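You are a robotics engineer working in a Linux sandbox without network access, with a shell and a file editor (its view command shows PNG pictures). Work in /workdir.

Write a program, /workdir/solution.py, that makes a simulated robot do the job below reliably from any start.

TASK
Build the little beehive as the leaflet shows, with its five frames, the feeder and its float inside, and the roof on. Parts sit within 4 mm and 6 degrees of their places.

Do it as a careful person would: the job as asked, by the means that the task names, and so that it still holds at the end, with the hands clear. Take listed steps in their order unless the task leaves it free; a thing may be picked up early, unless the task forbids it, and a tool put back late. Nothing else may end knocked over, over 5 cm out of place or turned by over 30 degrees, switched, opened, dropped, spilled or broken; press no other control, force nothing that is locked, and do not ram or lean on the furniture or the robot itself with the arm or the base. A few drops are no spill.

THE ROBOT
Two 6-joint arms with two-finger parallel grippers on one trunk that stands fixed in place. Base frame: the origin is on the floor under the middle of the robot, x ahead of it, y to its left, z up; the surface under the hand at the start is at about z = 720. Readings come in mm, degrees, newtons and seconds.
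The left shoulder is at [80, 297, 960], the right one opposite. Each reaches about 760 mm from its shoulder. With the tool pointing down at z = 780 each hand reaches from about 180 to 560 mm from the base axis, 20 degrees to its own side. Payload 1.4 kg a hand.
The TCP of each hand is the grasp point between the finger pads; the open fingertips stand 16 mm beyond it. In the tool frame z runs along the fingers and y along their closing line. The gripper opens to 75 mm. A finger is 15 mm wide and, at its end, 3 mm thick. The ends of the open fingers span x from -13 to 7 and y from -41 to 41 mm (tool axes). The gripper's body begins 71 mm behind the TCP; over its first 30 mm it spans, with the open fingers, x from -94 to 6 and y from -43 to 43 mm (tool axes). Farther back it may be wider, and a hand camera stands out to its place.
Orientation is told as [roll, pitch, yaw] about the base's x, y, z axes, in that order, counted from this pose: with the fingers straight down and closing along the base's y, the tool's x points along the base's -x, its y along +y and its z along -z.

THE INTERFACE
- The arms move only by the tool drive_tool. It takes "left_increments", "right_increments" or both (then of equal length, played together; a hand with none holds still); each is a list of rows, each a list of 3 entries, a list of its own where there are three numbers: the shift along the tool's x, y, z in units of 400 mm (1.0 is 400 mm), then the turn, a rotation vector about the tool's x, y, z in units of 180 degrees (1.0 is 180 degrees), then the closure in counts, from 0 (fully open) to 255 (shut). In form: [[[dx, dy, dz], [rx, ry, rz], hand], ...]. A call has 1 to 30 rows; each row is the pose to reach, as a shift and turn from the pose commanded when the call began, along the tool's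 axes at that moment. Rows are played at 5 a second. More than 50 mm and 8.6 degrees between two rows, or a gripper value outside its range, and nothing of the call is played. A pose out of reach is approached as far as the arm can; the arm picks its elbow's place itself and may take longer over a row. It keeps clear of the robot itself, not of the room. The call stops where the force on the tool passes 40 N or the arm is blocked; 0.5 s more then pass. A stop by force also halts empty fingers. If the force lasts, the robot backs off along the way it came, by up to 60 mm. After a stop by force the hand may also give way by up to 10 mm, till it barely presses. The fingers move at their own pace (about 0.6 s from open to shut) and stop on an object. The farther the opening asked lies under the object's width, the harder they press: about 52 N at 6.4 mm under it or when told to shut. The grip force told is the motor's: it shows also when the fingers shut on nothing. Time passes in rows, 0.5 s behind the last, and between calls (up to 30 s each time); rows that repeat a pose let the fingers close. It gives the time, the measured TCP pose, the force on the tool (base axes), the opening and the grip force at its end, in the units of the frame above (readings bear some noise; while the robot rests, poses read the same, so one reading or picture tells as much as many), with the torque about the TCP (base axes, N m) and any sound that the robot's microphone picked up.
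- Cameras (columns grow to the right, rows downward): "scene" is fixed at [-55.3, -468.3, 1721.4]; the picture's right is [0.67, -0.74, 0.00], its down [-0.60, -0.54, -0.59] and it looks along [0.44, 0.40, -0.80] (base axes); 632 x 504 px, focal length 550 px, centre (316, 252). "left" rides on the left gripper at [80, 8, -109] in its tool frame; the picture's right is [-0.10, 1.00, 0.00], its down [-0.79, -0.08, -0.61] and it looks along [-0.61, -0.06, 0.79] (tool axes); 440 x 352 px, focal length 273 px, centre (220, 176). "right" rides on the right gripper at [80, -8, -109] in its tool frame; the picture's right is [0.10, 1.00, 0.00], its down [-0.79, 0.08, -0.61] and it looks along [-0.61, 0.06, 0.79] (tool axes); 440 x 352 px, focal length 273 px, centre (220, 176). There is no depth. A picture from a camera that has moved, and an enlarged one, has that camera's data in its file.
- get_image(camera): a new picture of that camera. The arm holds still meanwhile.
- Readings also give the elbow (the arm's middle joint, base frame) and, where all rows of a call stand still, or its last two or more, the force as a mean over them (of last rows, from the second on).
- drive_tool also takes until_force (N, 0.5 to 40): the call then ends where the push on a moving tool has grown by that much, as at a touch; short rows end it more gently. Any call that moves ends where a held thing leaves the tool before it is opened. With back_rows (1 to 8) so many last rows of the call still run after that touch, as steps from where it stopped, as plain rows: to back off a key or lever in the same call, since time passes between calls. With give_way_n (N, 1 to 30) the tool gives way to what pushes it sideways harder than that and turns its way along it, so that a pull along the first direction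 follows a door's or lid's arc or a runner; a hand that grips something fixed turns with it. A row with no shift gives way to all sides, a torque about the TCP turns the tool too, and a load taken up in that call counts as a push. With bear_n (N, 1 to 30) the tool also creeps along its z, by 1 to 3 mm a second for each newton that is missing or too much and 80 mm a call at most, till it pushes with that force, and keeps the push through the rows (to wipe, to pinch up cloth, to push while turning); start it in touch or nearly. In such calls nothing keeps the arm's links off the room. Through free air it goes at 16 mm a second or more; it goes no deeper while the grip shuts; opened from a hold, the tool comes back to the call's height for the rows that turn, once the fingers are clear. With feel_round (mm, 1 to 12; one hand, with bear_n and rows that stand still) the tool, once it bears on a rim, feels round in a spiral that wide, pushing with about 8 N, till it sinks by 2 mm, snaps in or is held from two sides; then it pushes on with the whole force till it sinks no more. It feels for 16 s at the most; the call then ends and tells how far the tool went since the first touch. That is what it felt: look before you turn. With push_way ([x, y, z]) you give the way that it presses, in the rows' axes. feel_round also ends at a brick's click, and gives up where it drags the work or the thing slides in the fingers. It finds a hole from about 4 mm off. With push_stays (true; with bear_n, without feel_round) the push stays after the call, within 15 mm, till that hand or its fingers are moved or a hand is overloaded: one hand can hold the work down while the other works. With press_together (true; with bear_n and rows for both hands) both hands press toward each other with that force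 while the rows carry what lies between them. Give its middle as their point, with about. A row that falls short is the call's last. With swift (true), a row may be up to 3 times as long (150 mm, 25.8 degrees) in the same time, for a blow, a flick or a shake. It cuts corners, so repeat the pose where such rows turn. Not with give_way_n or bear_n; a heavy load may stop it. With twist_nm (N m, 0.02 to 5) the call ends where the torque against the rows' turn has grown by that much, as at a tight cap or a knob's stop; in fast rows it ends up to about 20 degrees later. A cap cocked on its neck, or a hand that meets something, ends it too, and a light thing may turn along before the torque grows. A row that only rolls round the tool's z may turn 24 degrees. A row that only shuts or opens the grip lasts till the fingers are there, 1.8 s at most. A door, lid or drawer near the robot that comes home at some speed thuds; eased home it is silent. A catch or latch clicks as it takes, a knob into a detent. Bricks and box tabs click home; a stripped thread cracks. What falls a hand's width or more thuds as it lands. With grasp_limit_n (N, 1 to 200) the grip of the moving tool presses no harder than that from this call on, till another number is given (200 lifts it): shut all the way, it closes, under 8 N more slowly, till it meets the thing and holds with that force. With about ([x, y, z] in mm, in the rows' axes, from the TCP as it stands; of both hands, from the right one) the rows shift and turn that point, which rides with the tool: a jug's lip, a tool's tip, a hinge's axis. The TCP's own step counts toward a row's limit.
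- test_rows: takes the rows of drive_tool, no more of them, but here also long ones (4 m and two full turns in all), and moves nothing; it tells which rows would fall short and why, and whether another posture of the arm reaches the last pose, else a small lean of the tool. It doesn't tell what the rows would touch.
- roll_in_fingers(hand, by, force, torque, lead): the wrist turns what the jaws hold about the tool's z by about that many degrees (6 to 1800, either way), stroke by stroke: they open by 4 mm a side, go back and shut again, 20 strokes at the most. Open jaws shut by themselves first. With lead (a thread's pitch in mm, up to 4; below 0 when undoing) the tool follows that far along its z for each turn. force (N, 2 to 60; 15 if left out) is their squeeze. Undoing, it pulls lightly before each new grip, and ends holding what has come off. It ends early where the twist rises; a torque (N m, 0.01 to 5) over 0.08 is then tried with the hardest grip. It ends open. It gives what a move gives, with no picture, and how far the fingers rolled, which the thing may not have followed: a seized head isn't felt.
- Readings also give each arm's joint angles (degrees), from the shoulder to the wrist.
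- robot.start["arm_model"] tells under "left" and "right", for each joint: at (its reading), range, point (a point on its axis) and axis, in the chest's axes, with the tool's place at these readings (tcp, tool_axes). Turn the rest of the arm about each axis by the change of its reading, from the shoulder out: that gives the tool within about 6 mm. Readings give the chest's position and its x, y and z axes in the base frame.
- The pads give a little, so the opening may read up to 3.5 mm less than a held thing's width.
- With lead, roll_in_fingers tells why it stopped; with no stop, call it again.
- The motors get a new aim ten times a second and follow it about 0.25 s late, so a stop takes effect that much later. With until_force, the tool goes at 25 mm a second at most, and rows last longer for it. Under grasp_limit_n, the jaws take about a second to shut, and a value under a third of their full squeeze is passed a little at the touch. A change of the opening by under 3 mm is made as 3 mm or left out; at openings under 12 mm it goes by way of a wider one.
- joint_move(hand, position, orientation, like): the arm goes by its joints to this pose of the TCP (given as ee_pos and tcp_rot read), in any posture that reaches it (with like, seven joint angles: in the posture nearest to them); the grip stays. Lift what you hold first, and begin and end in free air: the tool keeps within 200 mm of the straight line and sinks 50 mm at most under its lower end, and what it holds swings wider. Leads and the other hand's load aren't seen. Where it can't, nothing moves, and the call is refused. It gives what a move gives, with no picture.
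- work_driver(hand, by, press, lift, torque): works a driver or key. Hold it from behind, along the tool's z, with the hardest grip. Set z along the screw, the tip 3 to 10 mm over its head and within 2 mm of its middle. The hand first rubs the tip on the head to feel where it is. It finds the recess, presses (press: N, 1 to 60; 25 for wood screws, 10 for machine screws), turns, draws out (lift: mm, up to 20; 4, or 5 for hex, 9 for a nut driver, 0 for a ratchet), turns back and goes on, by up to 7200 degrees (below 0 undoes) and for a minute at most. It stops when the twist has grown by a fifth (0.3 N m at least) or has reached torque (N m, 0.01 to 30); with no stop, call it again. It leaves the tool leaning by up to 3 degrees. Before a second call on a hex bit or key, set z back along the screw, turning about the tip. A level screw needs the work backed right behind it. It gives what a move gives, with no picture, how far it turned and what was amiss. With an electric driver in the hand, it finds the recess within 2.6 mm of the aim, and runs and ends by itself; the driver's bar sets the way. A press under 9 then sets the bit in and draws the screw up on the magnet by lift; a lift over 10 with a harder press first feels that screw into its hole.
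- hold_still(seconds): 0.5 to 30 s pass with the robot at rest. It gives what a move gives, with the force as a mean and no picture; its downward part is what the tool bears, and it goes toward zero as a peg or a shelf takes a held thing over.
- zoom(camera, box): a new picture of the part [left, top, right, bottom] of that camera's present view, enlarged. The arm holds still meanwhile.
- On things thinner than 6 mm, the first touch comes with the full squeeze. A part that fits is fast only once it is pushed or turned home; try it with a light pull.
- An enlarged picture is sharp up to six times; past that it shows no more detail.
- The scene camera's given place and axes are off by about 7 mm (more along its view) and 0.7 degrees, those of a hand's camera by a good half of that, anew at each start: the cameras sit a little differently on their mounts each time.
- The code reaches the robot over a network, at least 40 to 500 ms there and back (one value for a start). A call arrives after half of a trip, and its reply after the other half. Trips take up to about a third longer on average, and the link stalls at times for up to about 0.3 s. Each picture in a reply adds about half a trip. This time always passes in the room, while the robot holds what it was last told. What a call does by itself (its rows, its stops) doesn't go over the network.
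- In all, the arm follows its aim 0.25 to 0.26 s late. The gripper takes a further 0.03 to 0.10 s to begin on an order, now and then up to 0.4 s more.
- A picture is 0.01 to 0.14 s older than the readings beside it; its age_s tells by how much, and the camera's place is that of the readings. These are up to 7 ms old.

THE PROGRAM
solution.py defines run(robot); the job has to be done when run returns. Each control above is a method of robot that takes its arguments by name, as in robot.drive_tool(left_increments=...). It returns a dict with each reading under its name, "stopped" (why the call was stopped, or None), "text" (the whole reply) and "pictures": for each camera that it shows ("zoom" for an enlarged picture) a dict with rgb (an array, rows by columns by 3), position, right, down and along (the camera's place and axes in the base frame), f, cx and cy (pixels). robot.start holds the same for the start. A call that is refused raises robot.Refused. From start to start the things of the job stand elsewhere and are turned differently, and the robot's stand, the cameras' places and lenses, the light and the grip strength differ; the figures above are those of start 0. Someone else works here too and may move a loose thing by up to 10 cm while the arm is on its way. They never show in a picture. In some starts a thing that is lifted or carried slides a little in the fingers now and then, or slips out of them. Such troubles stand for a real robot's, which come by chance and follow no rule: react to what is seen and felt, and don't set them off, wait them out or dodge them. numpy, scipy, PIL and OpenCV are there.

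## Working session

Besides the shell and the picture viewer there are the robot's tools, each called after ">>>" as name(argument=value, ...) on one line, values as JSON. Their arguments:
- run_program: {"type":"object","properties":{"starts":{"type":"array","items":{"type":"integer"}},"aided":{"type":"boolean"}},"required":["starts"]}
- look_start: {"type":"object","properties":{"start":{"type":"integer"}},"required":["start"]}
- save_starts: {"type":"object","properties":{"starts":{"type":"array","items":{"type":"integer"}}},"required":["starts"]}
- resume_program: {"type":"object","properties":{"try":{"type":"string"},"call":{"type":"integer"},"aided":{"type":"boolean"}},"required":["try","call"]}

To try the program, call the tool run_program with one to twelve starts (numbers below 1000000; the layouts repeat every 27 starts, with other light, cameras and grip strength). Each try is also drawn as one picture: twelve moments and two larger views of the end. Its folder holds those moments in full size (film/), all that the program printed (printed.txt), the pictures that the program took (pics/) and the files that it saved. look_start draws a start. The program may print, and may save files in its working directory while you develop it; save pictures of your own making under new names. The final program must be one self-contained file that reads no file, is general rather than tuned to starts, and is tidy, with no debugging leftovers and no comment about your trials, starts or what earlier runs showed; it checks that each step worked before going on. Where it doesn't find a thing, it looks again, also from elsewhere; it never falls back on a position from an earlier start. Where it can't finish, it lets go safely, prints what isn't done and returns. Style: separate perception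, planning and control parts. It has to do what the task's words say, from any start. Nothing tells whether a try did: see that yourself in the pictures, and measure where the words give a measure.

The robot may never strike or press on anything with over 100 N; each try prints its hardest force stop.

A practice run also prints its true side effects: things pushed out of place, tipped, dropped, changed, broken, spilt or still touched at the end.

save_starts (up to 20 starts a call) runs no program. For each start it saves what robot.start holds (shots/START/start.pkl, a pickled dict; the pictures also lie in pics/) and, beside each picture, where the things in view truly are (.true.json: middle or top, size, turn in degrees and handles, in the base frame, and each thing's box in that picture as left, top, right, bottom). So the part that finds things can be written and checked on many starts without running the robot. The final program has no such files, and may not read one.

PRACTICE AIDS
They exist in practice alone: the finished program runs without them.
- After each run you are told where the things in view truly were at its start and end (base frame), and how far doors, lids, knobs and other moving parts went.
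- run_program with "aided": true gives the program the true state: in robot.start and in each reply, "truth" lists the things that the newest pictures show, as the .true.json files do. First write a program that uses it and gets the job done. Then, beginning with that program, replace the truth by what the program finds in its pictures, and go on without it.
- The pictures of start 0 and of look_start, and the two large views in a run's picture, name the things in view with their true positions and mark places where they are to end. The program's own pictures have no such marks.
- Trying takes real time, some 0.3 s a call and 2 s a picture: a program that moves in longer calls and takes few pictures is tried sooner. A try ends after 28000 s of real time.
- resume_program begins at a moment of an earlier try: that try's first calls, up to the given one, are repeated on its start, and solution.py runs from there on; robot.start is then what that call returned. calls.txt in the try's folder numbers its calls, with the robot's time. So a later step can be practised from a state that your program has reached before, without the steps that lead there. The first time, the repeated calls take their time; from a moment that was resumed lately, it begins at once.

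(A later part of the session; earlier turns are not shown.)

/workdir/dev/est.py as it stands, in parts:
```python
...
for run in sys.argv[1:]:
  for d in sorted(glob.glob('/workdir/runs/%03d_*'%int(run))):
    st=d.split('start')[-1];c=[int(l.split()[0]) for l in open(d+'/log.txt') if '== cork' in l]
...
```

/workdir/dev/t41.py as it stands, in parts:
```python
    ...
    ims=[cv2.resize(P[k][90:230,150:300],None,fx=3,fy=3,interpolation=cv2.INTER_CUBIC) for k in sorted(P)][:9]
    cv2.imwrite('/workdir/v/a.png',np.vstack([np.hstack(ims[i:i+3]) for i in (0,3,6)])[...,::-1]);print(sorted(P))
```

View /workdir/runs/053_start18/film.png

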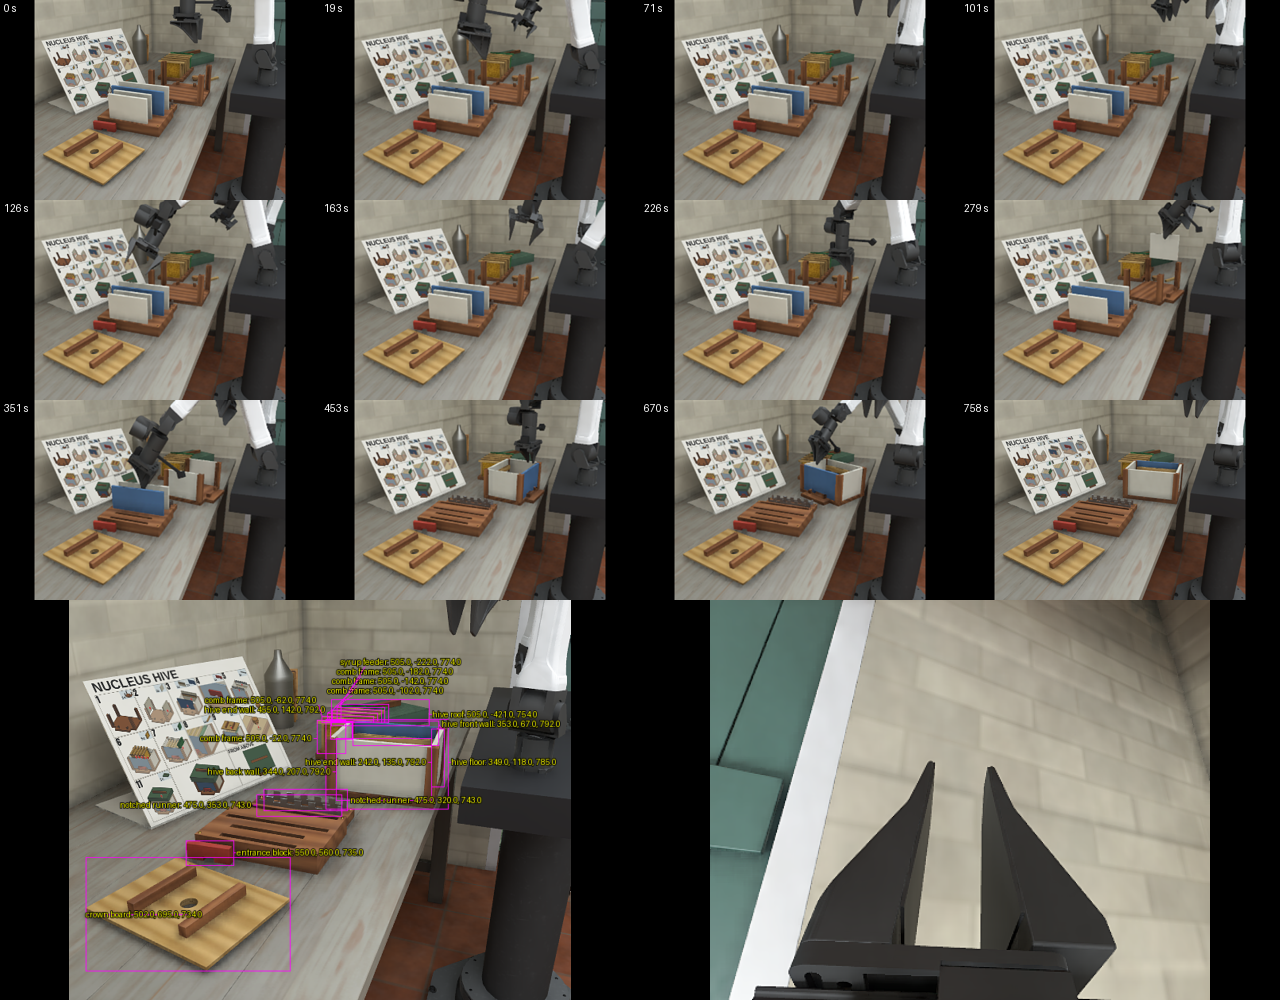

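```bash
cd /workdir/dev; cat > chk.py <<'E'
"chk.py RUN [starts]: for each unaided try: the open hive before the crown board, the cork before the roof, the end"
import sys,glob,cv2,numpy as np
def feats(p):
    h=cv2.cvtColor(cv2.resize(cv2.imread(p),(110,88)),cv2.COLOR_BGR2HSV).astype(int);H,S,V=h[...,0],h[...,1],h[...,2]
    return ((H>=15)&(H<=25)&(S>95)&(V>110)).mean(),((H>45)&(H<80)&(S>70)&(V>40)).mean(),((H>100)&(H<120)&(S>100)).mean()
rows=[]
for d in sorted(glob.glob('/workdir/runs/%03d_*'%int(sys.argv[1])),key=lambda d:int(d.split('start')[-1])):
    st=d.split('start')[-1]
    if sys.argv[2:] and st not in sys.argv[2:]: continue
    P=sorted(glob.glob(d+'/pics/*.png'),key=lambda p:int(p.split('/')[-1].split('_')[0]))[-150:];F=np.array([feats(p) for p in P])
    board=[k for k in range(len(P)) if F[k,0]>.33 and F[k,1]<.06 and 'zoom' not in P[k]]
    b=board[-1] if board else len(P)-1
    first=next((k for k in board if k>b-75),b)
    a=max((k for k in range(max(0,first-14),first)),key=lambda k:min(F[k,1],.1)*3+min(F[k,0],.2)+.002*k,default=0)
    tiles=[]
    for p in (P[a],P[b],sorted(glob.glob(d+'/film/*.png'))[-1]):
        t=cv2.resize(cv2.imread(p),(320,256),interpolation=cv2.INTER_AREA);cv2.putText(t,st+' '+p.split('/')[-1][:-4],(3,14),0,.5,(255,255,255),2);cv2.putText(t,st+' '+p.split('/')[-1][:-4],(3,14),0,.5,(0,0,200),1);tiles.append(t)
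    rows.append(np.hstack(tiles))
if len(rows)%2: rows.append(rows[0]*0)
cv2.imwrite('/workdir/v/a.png',np.vstack([np.hstack(rows[k:k+2]) for k in range(0,len(rows),2)]))
E
python3 chk.py 53 14 15 16 17 19 20 21 22 23 24 25
```

```text
(no output)
```

View /workdir/v/a.png

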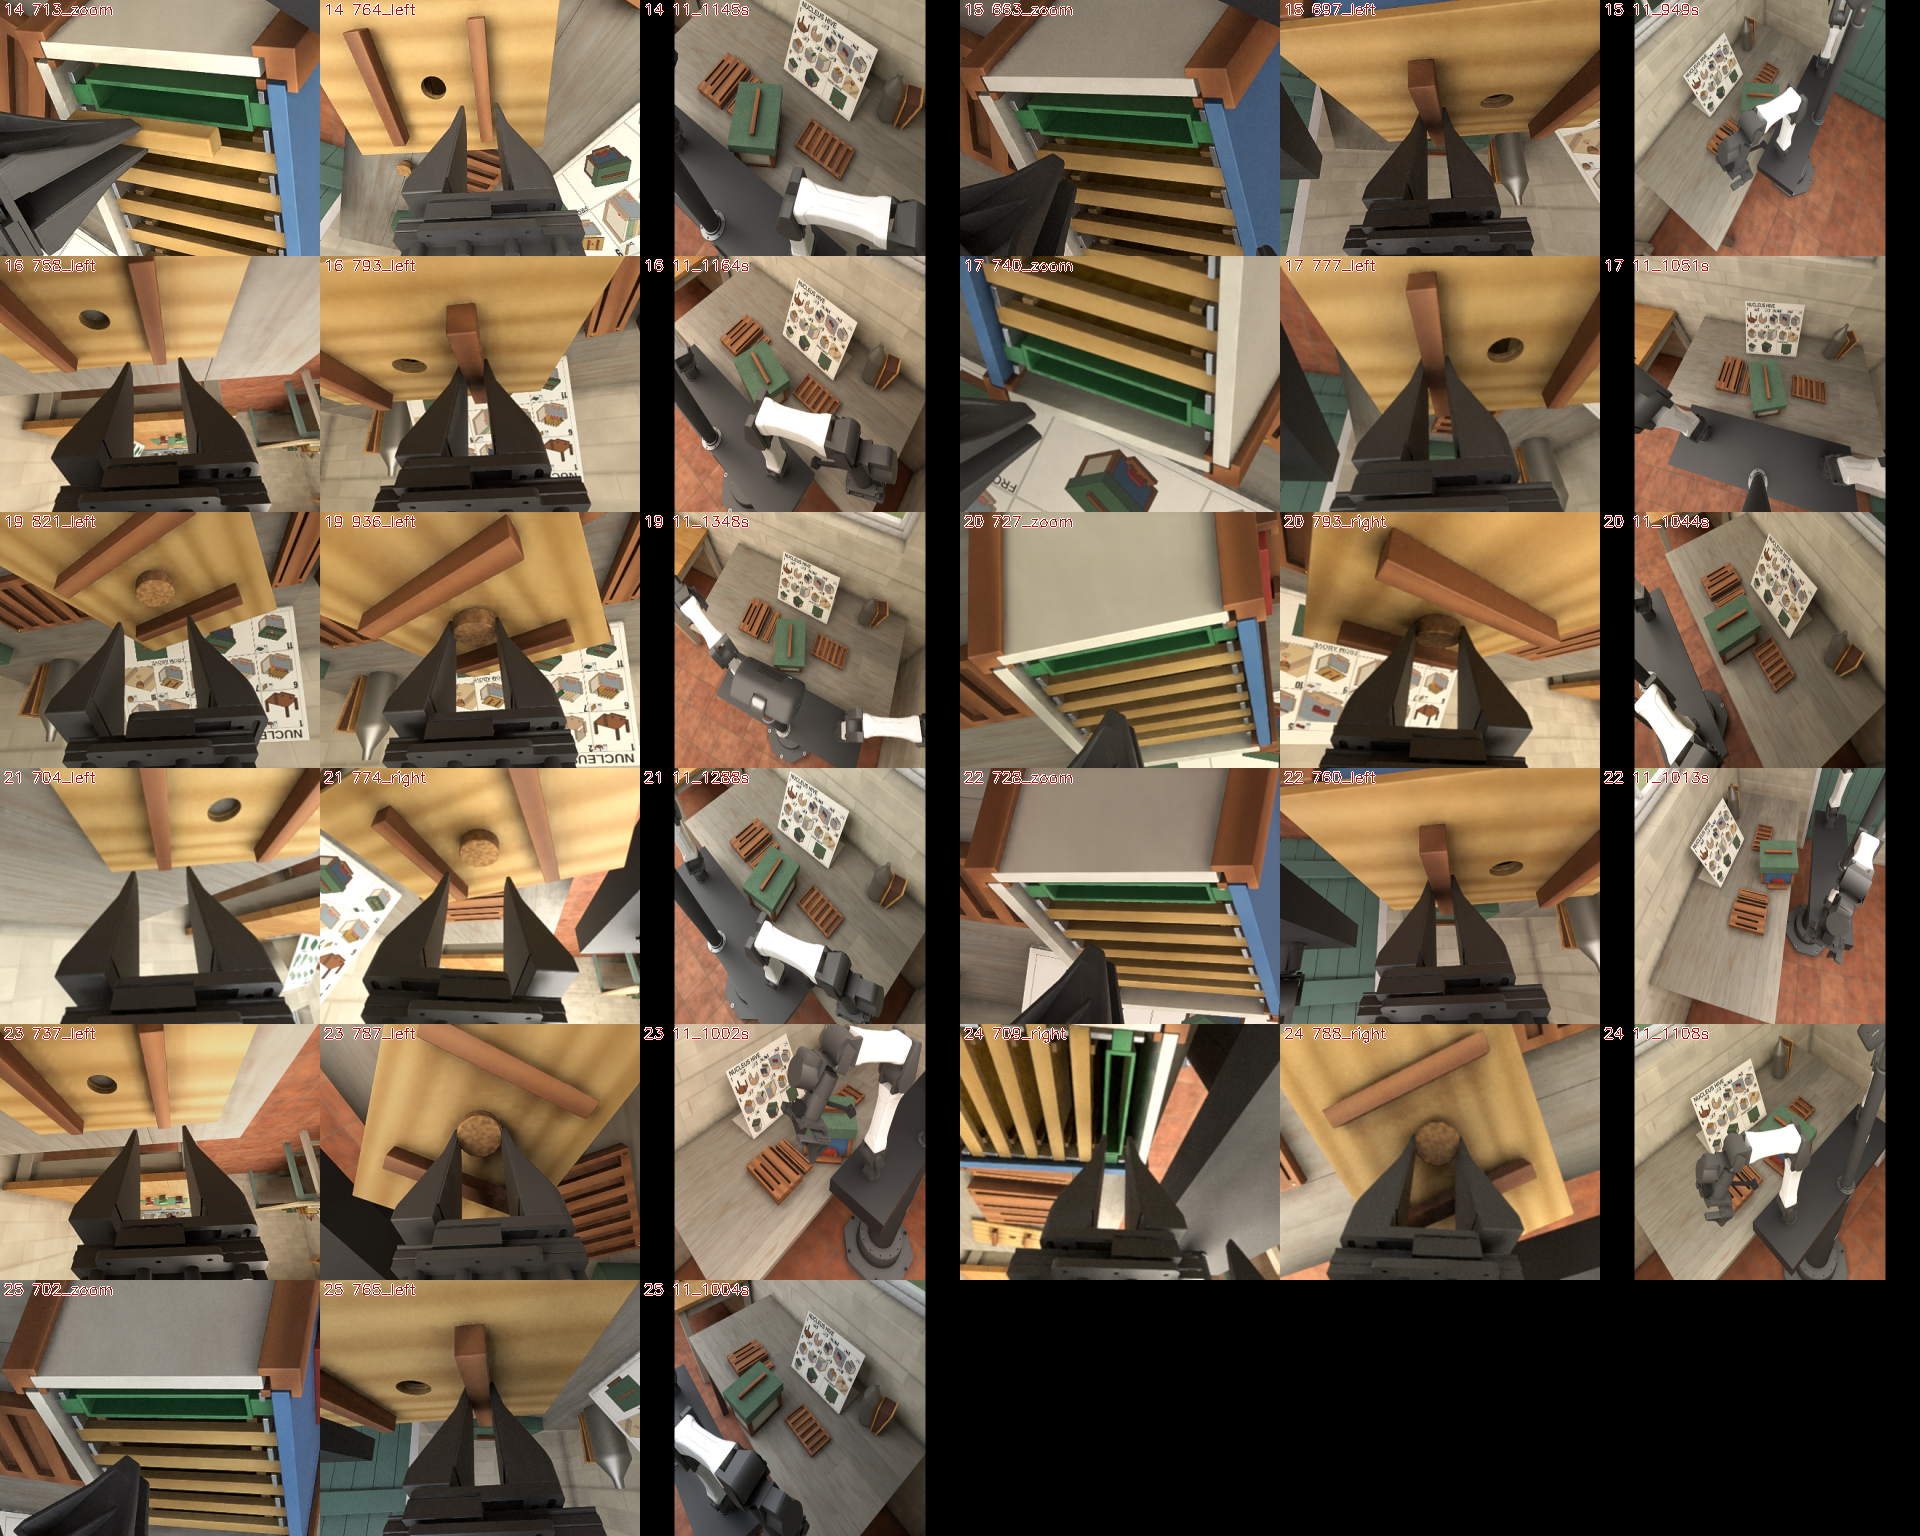

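>>> save_starts(starts=[14,15,16,17,18,19,20,21,22,23,24,25])

```text
shots/14: start.pkl, pics/000_scene.true.json, pics/000_right.true.json, pics/000_left.true.json
shots/15: start.pkl, pics/000_scene.true.json, pics/000_right.true.json, pics/000_left.true.json
shots/16: start.pkl, pics/000_scene.true.json, pics/000_right.true.json, pics/000_left.true.json
shots/17: start.pkl, pics/000_scene.true.json, pics/000_right.true.json, pics/000_left.true.json
shots/18: start.pkl, pics/000_scene.true.json, pics/000_right.true.json, pics/000_left.true.json
shots/19: start.pkl, pics/000_scene.true.json, pics/000_right.true.json, pics/000_left.true.json
shots/20: start.pkl, pics/000_scene.true.json, pics/000_right.true.json, pics/000_left.true.json
shots/21: start.pkl, pics/000_scene.true.json, pics/000_right.true.json, pics/000_left.true.json
shots/22: start.pkl, pics/000_scene.true.json, pics/000_right.true.json, pics/000_left.true.json
shots/23: start.pkl, pics/000_scene.true.json, pics/000_right.true.json, pics/000_left.true.json
shots/24: start.pkl, pics/000_scene.true.json, pics/000_right.true.json, pics/000_left.true.json
shots/25: start.pkl, pics/000_scene.true.json, pics/000_right.true.json, pics/000_left.true.json
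```

```bash
cd /workdir/dev; grep -n "def true_layout" -A22 dbg.py | cut -c1-220; sed -n 40,90p fake.py | cut -c1-260; sed -n 125,172p ../src/m2_shapes.py
```

```text
20:def true_layout(start,extra=()):
21-    th=truth_of(start,extra);x,y=min(th['notched runner'],key=lambda c:c[1])[:2];c=list(th['hive floor'])[0]
22-    L={'floor':on_table(c[0],c[1],c[3])@shift(0,19,0),'wall rack':on_table(x,y+83.1),'runner rack':on_table(x,y),'frame rack':on_table(x+30,y-342.3)}
23-    for n,s,e in (('crown board','crown board',0),('hive roof','roof',0),('entrance block','entrance block',0),('feeder float','float',90),('feed hole cork','cork',0)):
24-        if n in th: c=list(th[n])[0];L[s]=on_table(c[0],c[1],c[3]+e)
25-    return L
26-def init_truth(b,start,extra=(),mm=1.,deg=1.):
27-    for n,T in true_layout(start,extra).items(): b.put(b.things[n],None,T,spread((mm,mm,.1),(.03,.03,deg)))
        for r in rows:
            T=c0@step(np.r_[np.array(r[0])*400,np.array(r[1])*np.pi]);d,an=gap(last,T);assert d<50 and an<8.6,(d,an);last=T
            if d>1:
                arm.reading=T;arm.refresh();sp=h.space();sl=slack(joint_angles(side,T))
                if sl<-.5: s.hit('limit',sl)
                if clearance(moved(T,sp.bare_hand),TRUNK,5)<0: s.hit('body',clearance(moved(T,sp.bare_hand),TRUNK,5))
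                if clearance(sp.points(arm.pose),sp.other_arm,50)<47: s.hit('ARM',clearance(sp.points(arm.pose),sp.other_arm,50)-47)
                if h.load is not None and h.load.corners[:,2].min()<TABLE+3 and room_to_ends(b,h.load.corners)<5: s.hit('END',room_to_ends(b,h.load.corners))
                if not(h.closure==255 and h.load is None):
                    v=sp.room(arm.pose,1) if h.load is None else min(clearance(sp.points(arm.pose),sp.fixed[1:],1)+(0 if d>15 else 30),clearance(sp.points(arm.pose),sp.other_arm,1))
                    if v<-2.5: s.hit(blame(b,sp,arm.pose),v)
        s.cmd[side]=arm.reading=last;arm.refresh();want=75*(1-rows[-1][2]/255)
        if h.load is not None and want<1: want=s.open[side]
        elif want<1:
            K=b.known();w=s.open[side]/2;sh=[(t.shape,t.pose) for t in K];P=[[moved(arm.pose,(x,g*w,z)) for x in(-5,0,5) for z in(2,8,12,15)] for g in(-1,1)]
            want=max(0,2*w-sum(min(cast(sh,p,-g*arm.pose[None,:3,1])[0][0] for p in Q) for g,Q in zip((-1,1),P))-.8)
            if want>2 and s.plan_w: want=s.plan_w-.8
        arm.reading=old;arm.refresh();s.open[side]=want
        R=(last@inv(DOWN))[:3,:3];rpy=np.array([np.arctan2(R[2,1],R[2,2]),-np.arcsin(R[2,0]),np.arctan2(R[1,0],R[0,0])])/DEG
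        return {side+'_ee_pos':last[:3,3],side+'_tcp_rot':rpy,side+'_grip_width':want,side+'_force':[0,0,0],'stopped':None,'text':''}
    def hit(s,k,v):
        if k=='backdrop/load' and s.step in('roof','crown board') and v>-25: return
        if s.step.startswith('runner') and 'wall/hand' in k and v>-3.6: return
        key=(k,s.step,*[f.name for f in traceback.extract_stack() if 'src' in f.filename][-5:-2]);s.hits[key]=min(s.hits.get(key,0),round(float(v)))
def choose(s,p,t,g): s.belief.put(t,*g[0]);return True,True
Eyes.take=lambda *a,**k:None;Eyes.explain=lambda *a,**k:FakeFit();Eyes.choose=choose
_grasp=Handler.grasp
def grasp(s,hand,thing,tool,grips): hand.robot.plan_w=grips.width;_grasp(s,hand,thing,tool,grips);hand.robot.plan_w=0
Handler.grasp=grasp
def setup(seed):
    LIVE[0]=False;st=list(LAY)[seed%len(LAY)] if seed not in LAY else seed
    r=ROBOT[0]=Fake(pickle.load(open(f'/workdir/shots/{st}/start.pkl','rb')));B=r.B=Builder(r);r.plan_w=0;r.step=''
    fs=sorted(glob.glob('/workdir/runs/02[34]_start%d/cp*.pkl'%st),key=lambda f:int(f.split('cp')[-1][:-4]));old=pickle.load(open(fs[1],'rb'))[1].belief
    for k in SIDES:
        a=B.belief.arms[k];a.errors=old.arms[k].errors;a.base.local=old.arms[k].base.local;r.cmd[k]=a.reading=B.hands[k].command=a.command_for(PARKED[k]);a.refresh()
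    return B,r,lay_out(B.belief,seed)
def job(seed,verbose=False):
    B,r,XY=setup(seed);out=[];t0=time.time();b=B.belief
    def lg(*a):
        if verbose and a[0] not in('reach','align','pushed','down','in hand','placed'): log(*a)
        if a[0] in('PRINT','aside') or a[0]=='site' and a[1]>1: out.append('%s[%s]'%(r.step[:7],' '.join(str(x.round().astype(int)) if isinstance(x,np.ndarray) else str(x) for x in a[a[0]=='PRINT':] if x is not None and not isinstance(x,list))))
    builtins.log=lg;mc_build.print=mb_handle.print=lambda *a:lg('PRINT',*a);ok='ok'
    for s in STEPS:
        r.step=s.name
        try: B.do(s)
        except Trouble as e: wire(B,None);pickle.dump(B,open(f'/tmp/fail{seed}.pkl','wb'));ok='FAIL %s %s'%(s.name,np.r_[b.things[s.name].pose[:2,3],yaw_of(b.things[s.name].pose)].round());break
    out=[o for k,o in enumerate(out) if o not in out[:k]]
    print(seed,ok,'%d,%d'%XY,'%.0fs'%(time.time()-t0),r.n,*(out if ok!='ok' or verbose or r.hits or 'all' in sys.argv else [o for o in out if 'site' not in o and 'aside ' not in o]),r.hits or '',flush=True)
    return B
if __name__=='__main__':
    for seed in eval(sys.argv[1]): job(seed,'v' in sys.argv)

def floor_boxes():
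    z = (FLOOR_TOP, POST_TOP)
    post = [((101.3, 117), (71.3, 87), z, "wood"), ((95.4, 101.3), (81.7, 87), z, "wood"),
            ((111.7, 117), (65.4, 71.3), z, "wood"), ((95.4, 100.7), (65.4, 70.7), z, "wood")]
    holder = [((40.6, 47.9), (-101, -83.5), (FLOOR_TOP, 30.3), "wood"),
              ((34.3, 40.6), (-101, -95.9), (FLOOR_TOP, 30.3), "wood")]
    landing = [((-70, 70), (-125.2, -87), (0, FLOOR_TOP), "wood")]
    return block(117, 87, (0, FLOOR_TOP), "wood") + landing + mirrored(post, "xy") + mirrored(holder, "x")


def long_wall_boxes(material):
    z = (67.9, LEDGE_TOP)
    ledge = [((-92.5, 92.5), (-9.9, -5), z, "pine"), ((-92.5, 92.5), (-18, -14.2), z, "pine"),
             ((-90.7, 90.7), (-14.2, -9.9), (z[0], SLOT_BOTTOM), "pine")]
    return block(99, 5, (0, WALL_HEIGHT), material) + ledge + mirrored([((90.7, 92.5), (-14.2, -9.9), z, "pine")], "x")


def runner_boxes():
    teeth = [((max(-90, x - 7.2), min(90, x + 7.2)), (-1.9, 1.9), (NOTCH_BOTTOM, 30), "steel") for x in range(-90, 91, 30)]
    return block(90, 1.9, (0, NOTCH_BOTTOM), "steel") + teeth


SHAPES = {
    "floor": Shape(floor_boxes()),
    "end wall": Shape(block(69, 5, (0, WALL_HEIGHT), "white")),
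    "back wall": Shape(long_wall_boxes("white")),
    "front wall": Shape(long_wall_boxes("blue")),
    "entrance block": Shape(block(40, 6, (8.6, 30), "red") + mirrored([((10.2, 40), (-6, 6), (0, 8.6), "red")], "x")),
    "runner": Shape(runner_boxes()),
    "frame": Shape(block(69, 7, (LUG_BOTTOM, 93), "pine") + block(49, 1.5, (6, LUG_BOTTOM), "comb") + block(49, 7, (-0.5, 6), "pine")
                   + mirrored([((49, 55), (-10, 10), (-0.5, 84.6), "pine")], "x")),
    "feeder": Shape(block(52, 8, (0, 4), "green") + mirrored([((-54.3, 54.3), (8, 11), (0, 92.8), "green")], "y")
                    + mirrored([((52, 54.3), (-8, 8), (0, 92.8), "green"), ((54.3, 69), (-7, 7), (LUG_BOTTOM, 92.8), "green")], "x")),
    "float": Shape(block(48, 6, (0, 12), "pine")),
    "crown board": Shape(block(116, 86, (5.2, 11.2), "pine") + mirrored([((43.2, 56.8), (-60, 60), (11.2, 28), "wood")], "x")),
    "cork": Shape(disc(17, (11, 24), "cork") + disc(12, (0, 11), "cork"), ring(16.8, 23.9) + ring(16.8, 11.3) + ring(11.5, 0.4)),
    "roof": Shape(block(127, 97, (0, 48.5), "felt") + block(90, 9, (48.5, 68), "wood")),
    "wall rack": Shape([((-113, 113), (-13.7, 141.3), (0, 35.5), "wood")]),
    "runner rack": Shape([((-104, 104), (-10.5, 44), (0, 17.5), "wood")]),
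    "frame rack": Shape([((-69, 69), (-220.4, 18.7), (0, 17.3), "wood")]),
}

# The other ways in which a small part may lie after a fall.
SHAPES["cork leaning"] = Toppled(SHAPES["cork"], 60)
SHAPES["cork on its side"] = Toppled(SHAPES["cork"], 90)
SHAPES["cork upside down"] = Toppled(SHAPES["cork on its side"], 90)
SHAPES["entrance block on end"] = Toppled(SHAPES["entrance block"], 90)
```

```bash
cd /workdir; cat src/m8_site.py
```

```text
from m7_steps import *

# ======================================================================================
# Planning 3: where the hive should stand. No one site suits both arms for every step,
# so the hive is slid on the bench when the steps to come are easier elsewhere.
# ======================================================================================

OUTLINE = np.array([T[:2, 3] for a, b in itertools.pairwise(
    [(-117, 87), (117, 87), (117, -87), (70, -87), (70, -125), (-70, -125), (-70, -87), (-117, -87), (-117, 87)])
    for T in between(shift(*a), shift(*b), 10, 1)])
HAND_CORNERS = np.array([(x, y, z) for x, half, z in ((-94, 44, -62), (9, 44, -62), (-94, 44, -105), (9, 44, -105),
                                                       (-150, 36, -130), (-150, 36, -200), (102, 24, -103))
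                         for y in (-half, half)], float)


def ground_distance(points, thing):
    """Distance on the table from points to a thing's outline, below zero inside."""
    T, (low, high) = thing.pose, thing.shape.bounds[:, :2]
    local = (points - T[:2, 3]) @ T[:2, :2]
    x, y = np.moveaxis(np.maximum(low - local, local - high), -1, 0)
    return np.hypot(np.maximum(x, 0), np.maximum(y, 0)) + np.minimum(np.maximum(x, y), 0)


def bench_limits(belief):
    """Least and greatest x at which something may stand."""
    x = belief.things["runner rack"].pose[0, 3]
    return max(PLATFORM_FRONT + 10, x + BENCH_FRONT), x + BACKDROP.low[0, 0]


def room_to_ends(belief, outlines):
    """How far outlines stay from the bench's nearer end."""
    y = outlines[..., 1] - belief.things["runner rack"].pose[1, 3]
    return np.minimum(y - BENCH_ENDS[0], BENCH_ENDS[1] - y).min(-1)


def bystanders(belief, but):
    return [thing for thing in belief.known() if thing.parent is None and thing is not but and thing.shape is not PLATFORM]


class Sites:
    """A grid of poses to which the hive could be slid; the first is where it stands.

    Shunned gives, for each part, the sites at which no way was found for it.
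    """

    MARGIN, MOVE_COST, LATER_MOVE_COST, ASIDE_COST = 6.0, 0.7, 2.5, 0.8

    def __init__(self, belief, shunned):
        self.belief, self.shunned = belief, shunned
        floor = belief.things["floor"]
        near, far = bench_limits(belief)
        x, y = floor.pose[:2, 3]
        xs = np.arange(min(np.ceil((near + 60 - x) / 15), 0), max((far - 80 - x) / 15, 0) + 0.1)
        cells = np.array(sorted(itertools.product(xs, range(-32, 33), range(36)), key=any), int)
        poses = on_table(x + 15 * cells[:, 0], y + 10 * cells[:, 1], yaw_of(floor.pose) + 10 * cells[:, 2])
        large = [thing for thing in bystanders(belief, floor) if thing.name not in SMALL]
        roomy = np.min([ground_distance(poses[:, :2, 3], thing) for thing in large], axis=0) > 80
        cells, poses = cells[roomy], poses[roomy]
        outlines = OUTLINE @ poses[:, :2, :2].transpose(0, 2, 1) + poses[:, None, :2, 3]
        rooms = [ground_distance(outlines, thing).min(1) for thing in large]
        rooms += [outlines[..., 0].min(1) - max(PLATFORM_FRONT + 10, near - 30), far - outlines[..., 0].max(1), room_to_ends(belief, outlines)]
        free = np.all([room >= min(self.MARGIN, room[0]) for room in rooms], axis=0)
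        self.cells, self.poses, self.room = cells[free], poses[free], np.min(rooms, axis=0)[free]
        self.small = {thing: ground_distance(outlines[free], thing).min(1) for thing in bystanders(belief, floor) if thing.name in SMALL}

    def _ways(self, staying):
        """Cost of the way to each site past these small things, and each site's forerunner on it."""
        index = {cell: k for k, cell in enumerate(map(tuple, self.cells))
                 if all(self.small[thing][k] >= min(10, self.small[thing][0]) for thing in staying)}
        moves = [move for move in itertools.product((-1, 0, 1), repeat=3) if move > (0, 0, 0)]
        links = [(k, index[cell], np.linalg.norm([15 * dx, 10 * dy, 20 * da])) for (x, y, a), k in index.items()
                 for dx, dy, da in moves for cell in [(x + dx, y + dy, (a + da) % 36)] if cell in index]
        a, b, length = np.array(links + [(0, 0, 0)]).T
        a, b = a.astype(int), b.astype(int)
        tightness = 1 + (np.maximum(22 - np.min([self.room] + [self.small[thing] for thing in staying], axis=0), 0) / 10) ** 2
        graph = sparse.coo_matrix((length * (tightness[a] + tightness[b]) / 2000, (a, b)), (len(self.cells),) * 2)
        return csgraph.dijkstra(graph, directed=False, indices=0, return_predecessors=True)

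    def _leaves_room(self, thing, grips, chosen):
        """For each site and each of the chosen grips: whether the hand gets at the thing past the hive."""
        hand, room = hand_points(grips.opening)[::7], np.ones((len(self.poses), len(chosen)), bool)
        for k, tool in enumerate(thing.pose @ grips.open[chosen]):
            points = np.r_[moved(tool, hand), moved(grips.back(tool, HOVER), hand)]
            points = points[points[:, 2] < TABLE + POST_TOP + (35 if thing.name in ("cork", "roof") else 12), :2]
            near = np.linalg.norm(self.poses[:, :2, 3] - tool[:2, 3], axis=1) < 310
            local = np.abs((points - self.poses[near, None, :2, 3]) @ self.poses[near, :2, :2])
            room[near, k] = ((local[..., 0] > 125) | (local[..., 1] > 95)).all(1)
        return room

    def _ease_of_placing(self, step, side, chosen):
        """For each site and each of the chosen grips: the slack at the part's entry, with the best spin."""
        obstacles = surroundings(self.belief) + TRUNK[:1]
        if step.name == "entrance block":
            obstacles += [(thing.shape, thing.pose) for thing in self.belief.known() if thing.line[-1].name == "frame rack"]
        best = np.full((len(self.poses), len(chosen)), -np.inf)
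        for spin, fitting in zip(step.spins, step.fitting):
            entries, grasps = (self.poses @ step.entry @ spin)[:, None], step.grips.held[chosen]
            slack = np.where(fitting[chosen], slack_at(self.belief.arms[side], entries, grasps, step.stroke), -np.inf)
            site, grip = np.nonzero(slack > np.maximum(best, 0))
            goals = entries[site, 0] @ grasps[grip]
            corners = HAND_CORNERS @ goals[:, :3, :3].transpose(0, 2, 1) + goals[:, None, :3, 3]
            corners[..., :2] += SWAY * entries[site, :, :2, 2]
            for shape, T in obstacles:
                local = moved(inv(T), corners)
                near = np.nonzero(((local > shape.bounds[0] - 12) & (local < shape.bounds[1] + 12)).all(2).any(1))[0]
                hit = near[((local[near, :, None] > shape.low - 12) & (local[near, :, None] < shape.high + 12)).all(3).any((1, 2))]
                slack[site[hit], grip[hit]] = -np.inf
            best = np.maximum(best, slack)
        return best

    def _strains(self, step, gone):
        """How awkward a step is at each site (0 if easy, about 1 if just possible): as its part lies, and if it is set aside now."""
        belief, thing, grips = self.belief, self.belief.things[step.name], step.grips
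        direct, aside, fetchable = np.zeros((3, len(self.poses)))
        for side, free, slack, costs in grasps_at_hand(belief, thing, grips, gone):
            kept = np.argsort(costs - ease(slack))[:50]
            eases = ease(np.minimum(slack[kept], self._ease_of_placing(step, side, free[kept]))) - 0.5 * costs[kept]
            direct = np.maximum(direct, np.where(self._leaves_room(thing, grips, free[kept]), eases, 0).max(1))
        if thing.name in SMALL or (thing.name in ROUGH_GRIPS and direct.max() < 3):
            rough = ROUGH_GRIPS[thing.name]
            for side, free, _, _ in grasps_at_hand(belief, thing, rough, gone):
                plain = np.argsort(grips.costs)[:36]
                aside = np.maximum(aside, (ease(self._ease_of_placing(step, side, plain)) - 0.5 * grips.costs[plain]).max(1))
                fetchable += self._leaves_room(thing, rough, free[::1 + len(free) // 60]).any(1)
        wanted = min(10.0, max(direct.max(), aside.max()))
        direct, aside = (np.where(best > min(3.0, 0.7 * wanted), (np.maximum(wanted - best, 0) / 7) ** 2, 50.0) for best in (direct, aside))
        shunned = np.zeros(len(self.poses), bool)
        for k, site in enumerate(self.shunned[step.name]):
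            shunned |= np.linalg.norm((self.poses - site)[:, :2] @ [[90, 0], [0, 0], [0, 0], [0, 1]], axis=(1, 2)) < 30 + 15 * k
        at_hand = thing in self.small and not shunned[0] and any(grasps_at_hand(belief, thing, ROUGH_GRIPS[thing.name]))
        return np.minimum(direct, aside + self.ASIDE_COST + 50 * (fetchable == 0)) + 50 * shunned, aside + 50 * (not at_hand)

    def choose(self, steps):
        """The poses along which to slide the hive before these steps, and the small things to set aside first."""
        things = [self.belief.things[step.name] for step in steps]
        hive = self.belief.family(self.belief.things["floor"])
        strains = [self._strains(step, hive + things[:k]) for k, step in enumerate(steps)]
        plans = []
        for aside in itertools.chain(*(itertools.combinations(self.small, count) for count in range(len(self.small) + 1))):
            cost, forerunner = self._ways([thing for thing in self.small if thing not in aside])
            later = np.zeros(len(self.poses))
            for thing, strain in zip(things[::-1], strains[::-1]):
                here = strain[thing in aside] + later
                later = np.minimum(here, (here + 0.5 * cost).min() + self.LATER_MOVE_COST * (4 if thing.name in ("cork", "roof") else 1))
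            cost = cost + here + self.MOVE_COST * (cost > 0) + self.ASIDE_COST * len(aside)
            plans.append((cost.min(), cost.argmin(), forerunner, aside))
        _, site, forerunner, aside = min(plans, key=lambda plan: plan[0])
        path = [site]
        while path[0]:
            path.insert(0, forerunner[path[0]])
        return self.poses[path], aside


def plan_slide(belief, path):
    """The hand, the part that it grips, its grips and the grasp (hive axes) that go farthest along the path, and how far."""
    floor = belief.things["floor"]
    family = belief.family(floor)
    posts = [shift(x * END_WALL_X, y * LONG_WALL_Y, POST_TOP - 26) for x in (-1, 1) for y in (-1, 1)]
    handles = [(floor, Grips(21.6, 44, posts, yaws=range(0, 360, 90), leans=(-10, 0, 10, 20, 30)))]
    handles += [(thing, Grips(10, 22, [shift(0, 0, 99)], (0, -30, 30))) for thing in family if "wall" in thing.name]
    handles += [(thing, STEP[thing.name].grips) for thing in family if thing.name == "crown board"]
    options = []
    for (thing, grips), (side, arm) in itertools.product(handles, belief.arms.items()):
        grasps = inv(floor.pose) @ thing.pose @ grips.held
        slack = np.minimum.accumulate(slack_over(arm, path[:, None] @ grasps, HOVER))
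        for grasp, cost, left in zip(grasps, grips.costs, slack.T):
            reach = int((left > 4).sum())
            if reach > 1:
                cost += 12 * (thing.name in ("back wall", "front wall", "crown board"))  # these would shift in their seats
                options.append((3 * reach + ease(left[reach - 1]) - cost, side, thing, grips, grasp, reach))
    for _, side, thing, grips, grasp, reach in sorted(options, key=lambda option: -option[0]):
        if Space(belief, side, grips.opening).alone().room(floor.pose @ grasp, 3) > 1.5:
            space = Space(belief, side, grips.opening, ignore=family).alone()
            if all(space.room(T @ grasp, 12) > 10 for T in path[1:reach]):
                return side, thing, grips, grasp, reach
    return None


def free_spots(belief, thing, path, yaws):
    """Poses on the bench for a part, clear of the hive's path, and for each the merit of its room and its nearness."""
    near, far = bench_limits(belief)
    x, y, yaw = (g.ravel() for g in np.meshgrid(np.arange(near + 40, far, 25), np.arange(-800, 801, 25), yaws))
    poses = on_table(x, y, yaw + yaw_of(thing.pose))
    outline = SKIN[thing.shape][::7, :2] @ poses[:, :2, :2].transpose(0, 2, 1) + poses[:, None, :2, 3]
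    others = [other for other in bystanders(belief, thing) if other.name != "floor"]
    room = np.min([ground_distance(outline, other).min(1) for other in others] + [room_to_ends(belief, outline)], axis=0)
    off_path = np.linalg.norm(poses[:, None, :2, 3] - path[:, :2, 3], axis=2) - np.linalg.norm(OUTLINE, axis=1).max() - thing.shape.bounds[1, 0]
    free = (room > 20) & (off_path.min(1) > 15) & (outline[..., 0].min(1) > near + 20) & (outline[..., 0].max(1) < far + 60)
    way = np.linalg.norm(poses[:, :2, 3] - thing.pose[:2, 3], axis=1)
    merit = (np.minimum(room, 120) + np.minimum(off_path[:, -1], 110) + np.minimum(far - x, 140)) / 150 + np.minimum(x, 290) / 100
    return poses[free], (merit - way / 700 - 0.3 * (way < 40))[free]


def spots_aside(belief, step, path):
    """Free poses on the bench for a step's part, the best first, their costs, and whether one arm reaches both spot and place."""
    grips, (poses, roomy) = step.grips, free_spots(belief, belief.things[step.name], path, np.arange(0, 180, 45))
    merit, handy = np.zeros(len(poses)), np.zeros(len(poses), bool)
    for arm in belief.arms.values():
        placing = np.where(step.fitting, slack_at(arm, (path[-1] @ step.entry @ step.spins)[:, None], grips.held, step.stroke), 0).max(0)
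        picking = slack_over(arm, poses[:, None] @ grips.held, HOVER)
        merit = np.maximum(merit, ease(np.minimum(picking, np.maximum(placing, 3))).max(1) / 12 + 0.5 * (picking > 8).mean(1))
        handy |= (np.minimum(picking, placing) > 6).any(1)
    costs = -25 * (roomy + merit + 0.6 * handy)
    best = np.argsort(costs)[:600]
    return poses[best], costs[best], handy[best]


def plan_turn(belief, thing, failed):
    """A transfer that tips a toppled part back to its former shape, or else lays it where that can be done; or None.

    With it come the shape that the part then has, that shape's pose in the part's present axes, and its pose on the bench.
    """
    shape, T, grips, lying = thing.shape.former, thing.shape.axes, TURNING_GRIPS[thing.shape], thing.local
    spots, merits = free_spots(belief, thing, belief.things["floor"].pose[None], np.arange(0, 360, 30))
    halfway = np.unique(grips.held[np.abs(grips.held[:, 0, 2] + np.sqrt(0.5 - T[2, 2] / 2)) < 0.05], axis=0)
    taking, setting = (np.max([slack_at(arm, poses[:, None], halfway, HOVER, up).max(1) for arm in belief.arms.values()], axis=0)
                       for poses, up in ((spots, UP), (spots @ inv(T), T[:3, 2])))
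    best = np.argsort(-merits - ease(setting) / 12)[:1200]

    def turn_from(local):
        thing.local = local
        plan = plan_transfer(belief, thing, grips, spots[best] @ inv(T), -8 * merits[best], HOVER, failed, up=T[:3, 2])
        thing.local = lying
        return plan

    plan = turn_from(lying)
    if plan is not None:
        return plan, shape, T, spots[best[plan.target]]
    handy = np.argsort(-merits - ease(taking) / 8)[:600]
    suits = functools.cache(lambda k: turn_from(spots[handy[k]]) is not None)
    plan = plan_transfer(belief, thing, grips, spots[handy], -8 * merits[handy] - ease(taking[handy]), HOVER, failed, suits)
    return plan and (plan, thing.shape, np.eye(4), spots[handy[plan.target]])
```

```bash
cd /workdir; ls; ls src dev; wc -l src/*.py
```

```text
bak
dev
pics
runs
shots
solution.py
src
start0
tools_montage.py
v
dev:
P.json
__pycache__
ba.py
build.py
chk.py
cmd.py
colstat.py
cst.py
dbg.py
est.py
fake.py
fin.py
fine.py
fing.py
gauge.py
geo.py
k2.py
k3.py
kfit.py
kin0.py
lab.py
meas.py
ov.py
par.sh
pgeo.py
plat.py
probe.py
probe2.py
probe3.py
probe4.py
raw.py
rec.py
replay.py
room.py
scan.py
sheet.py
shove.py
show.py
sol_main.py
sub.py
sum.py
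t1.py
t10.py
t11.py
t12.py
t13.py
t14.py
t15.py
t16.py
t17.py
t18.py
t19.py
t2.py
t20.py
t21.py
t22.py
t23.py
t24.py
t25.py
t26.py
t27.py
t28.py
t29.py
t3.py
t30.py
t31.py
t32.py
t33.py
t34.py
t35.py
t36.py
t37.py
t38.py
t39.py
t4.py
t40.py
t41.py
t42.py
t43.py
t44.py
t45.py
t5.py
t6.py
t7.py
t8.py
t9.py
tl.py
top.py
topple.py
track.py

src:
__pycache__
m1_base.py
m2_shapes.py
m3_belief.py
m4_track.py
m5_search.py
m6_plan.py
m7_steps.py
m8_site.py
m9_hand.py
ma_scout.py
mb_handle.py
mc_build.py
   160 src/m1_base.py
   230 src/m2_shapes.py
   247 src/m3_belief.py
   291 src/m4_track.py
   273 src/m5_search.py
   190 src/m6_plan.py
   206 src/m7_steps.py
   232 src/m8_site.py
   163 src/m9_hand.py
   123 src/ma_scout.py
   296 src/mb_handle.py
   388 src/mc_build.py
  2799 total
```

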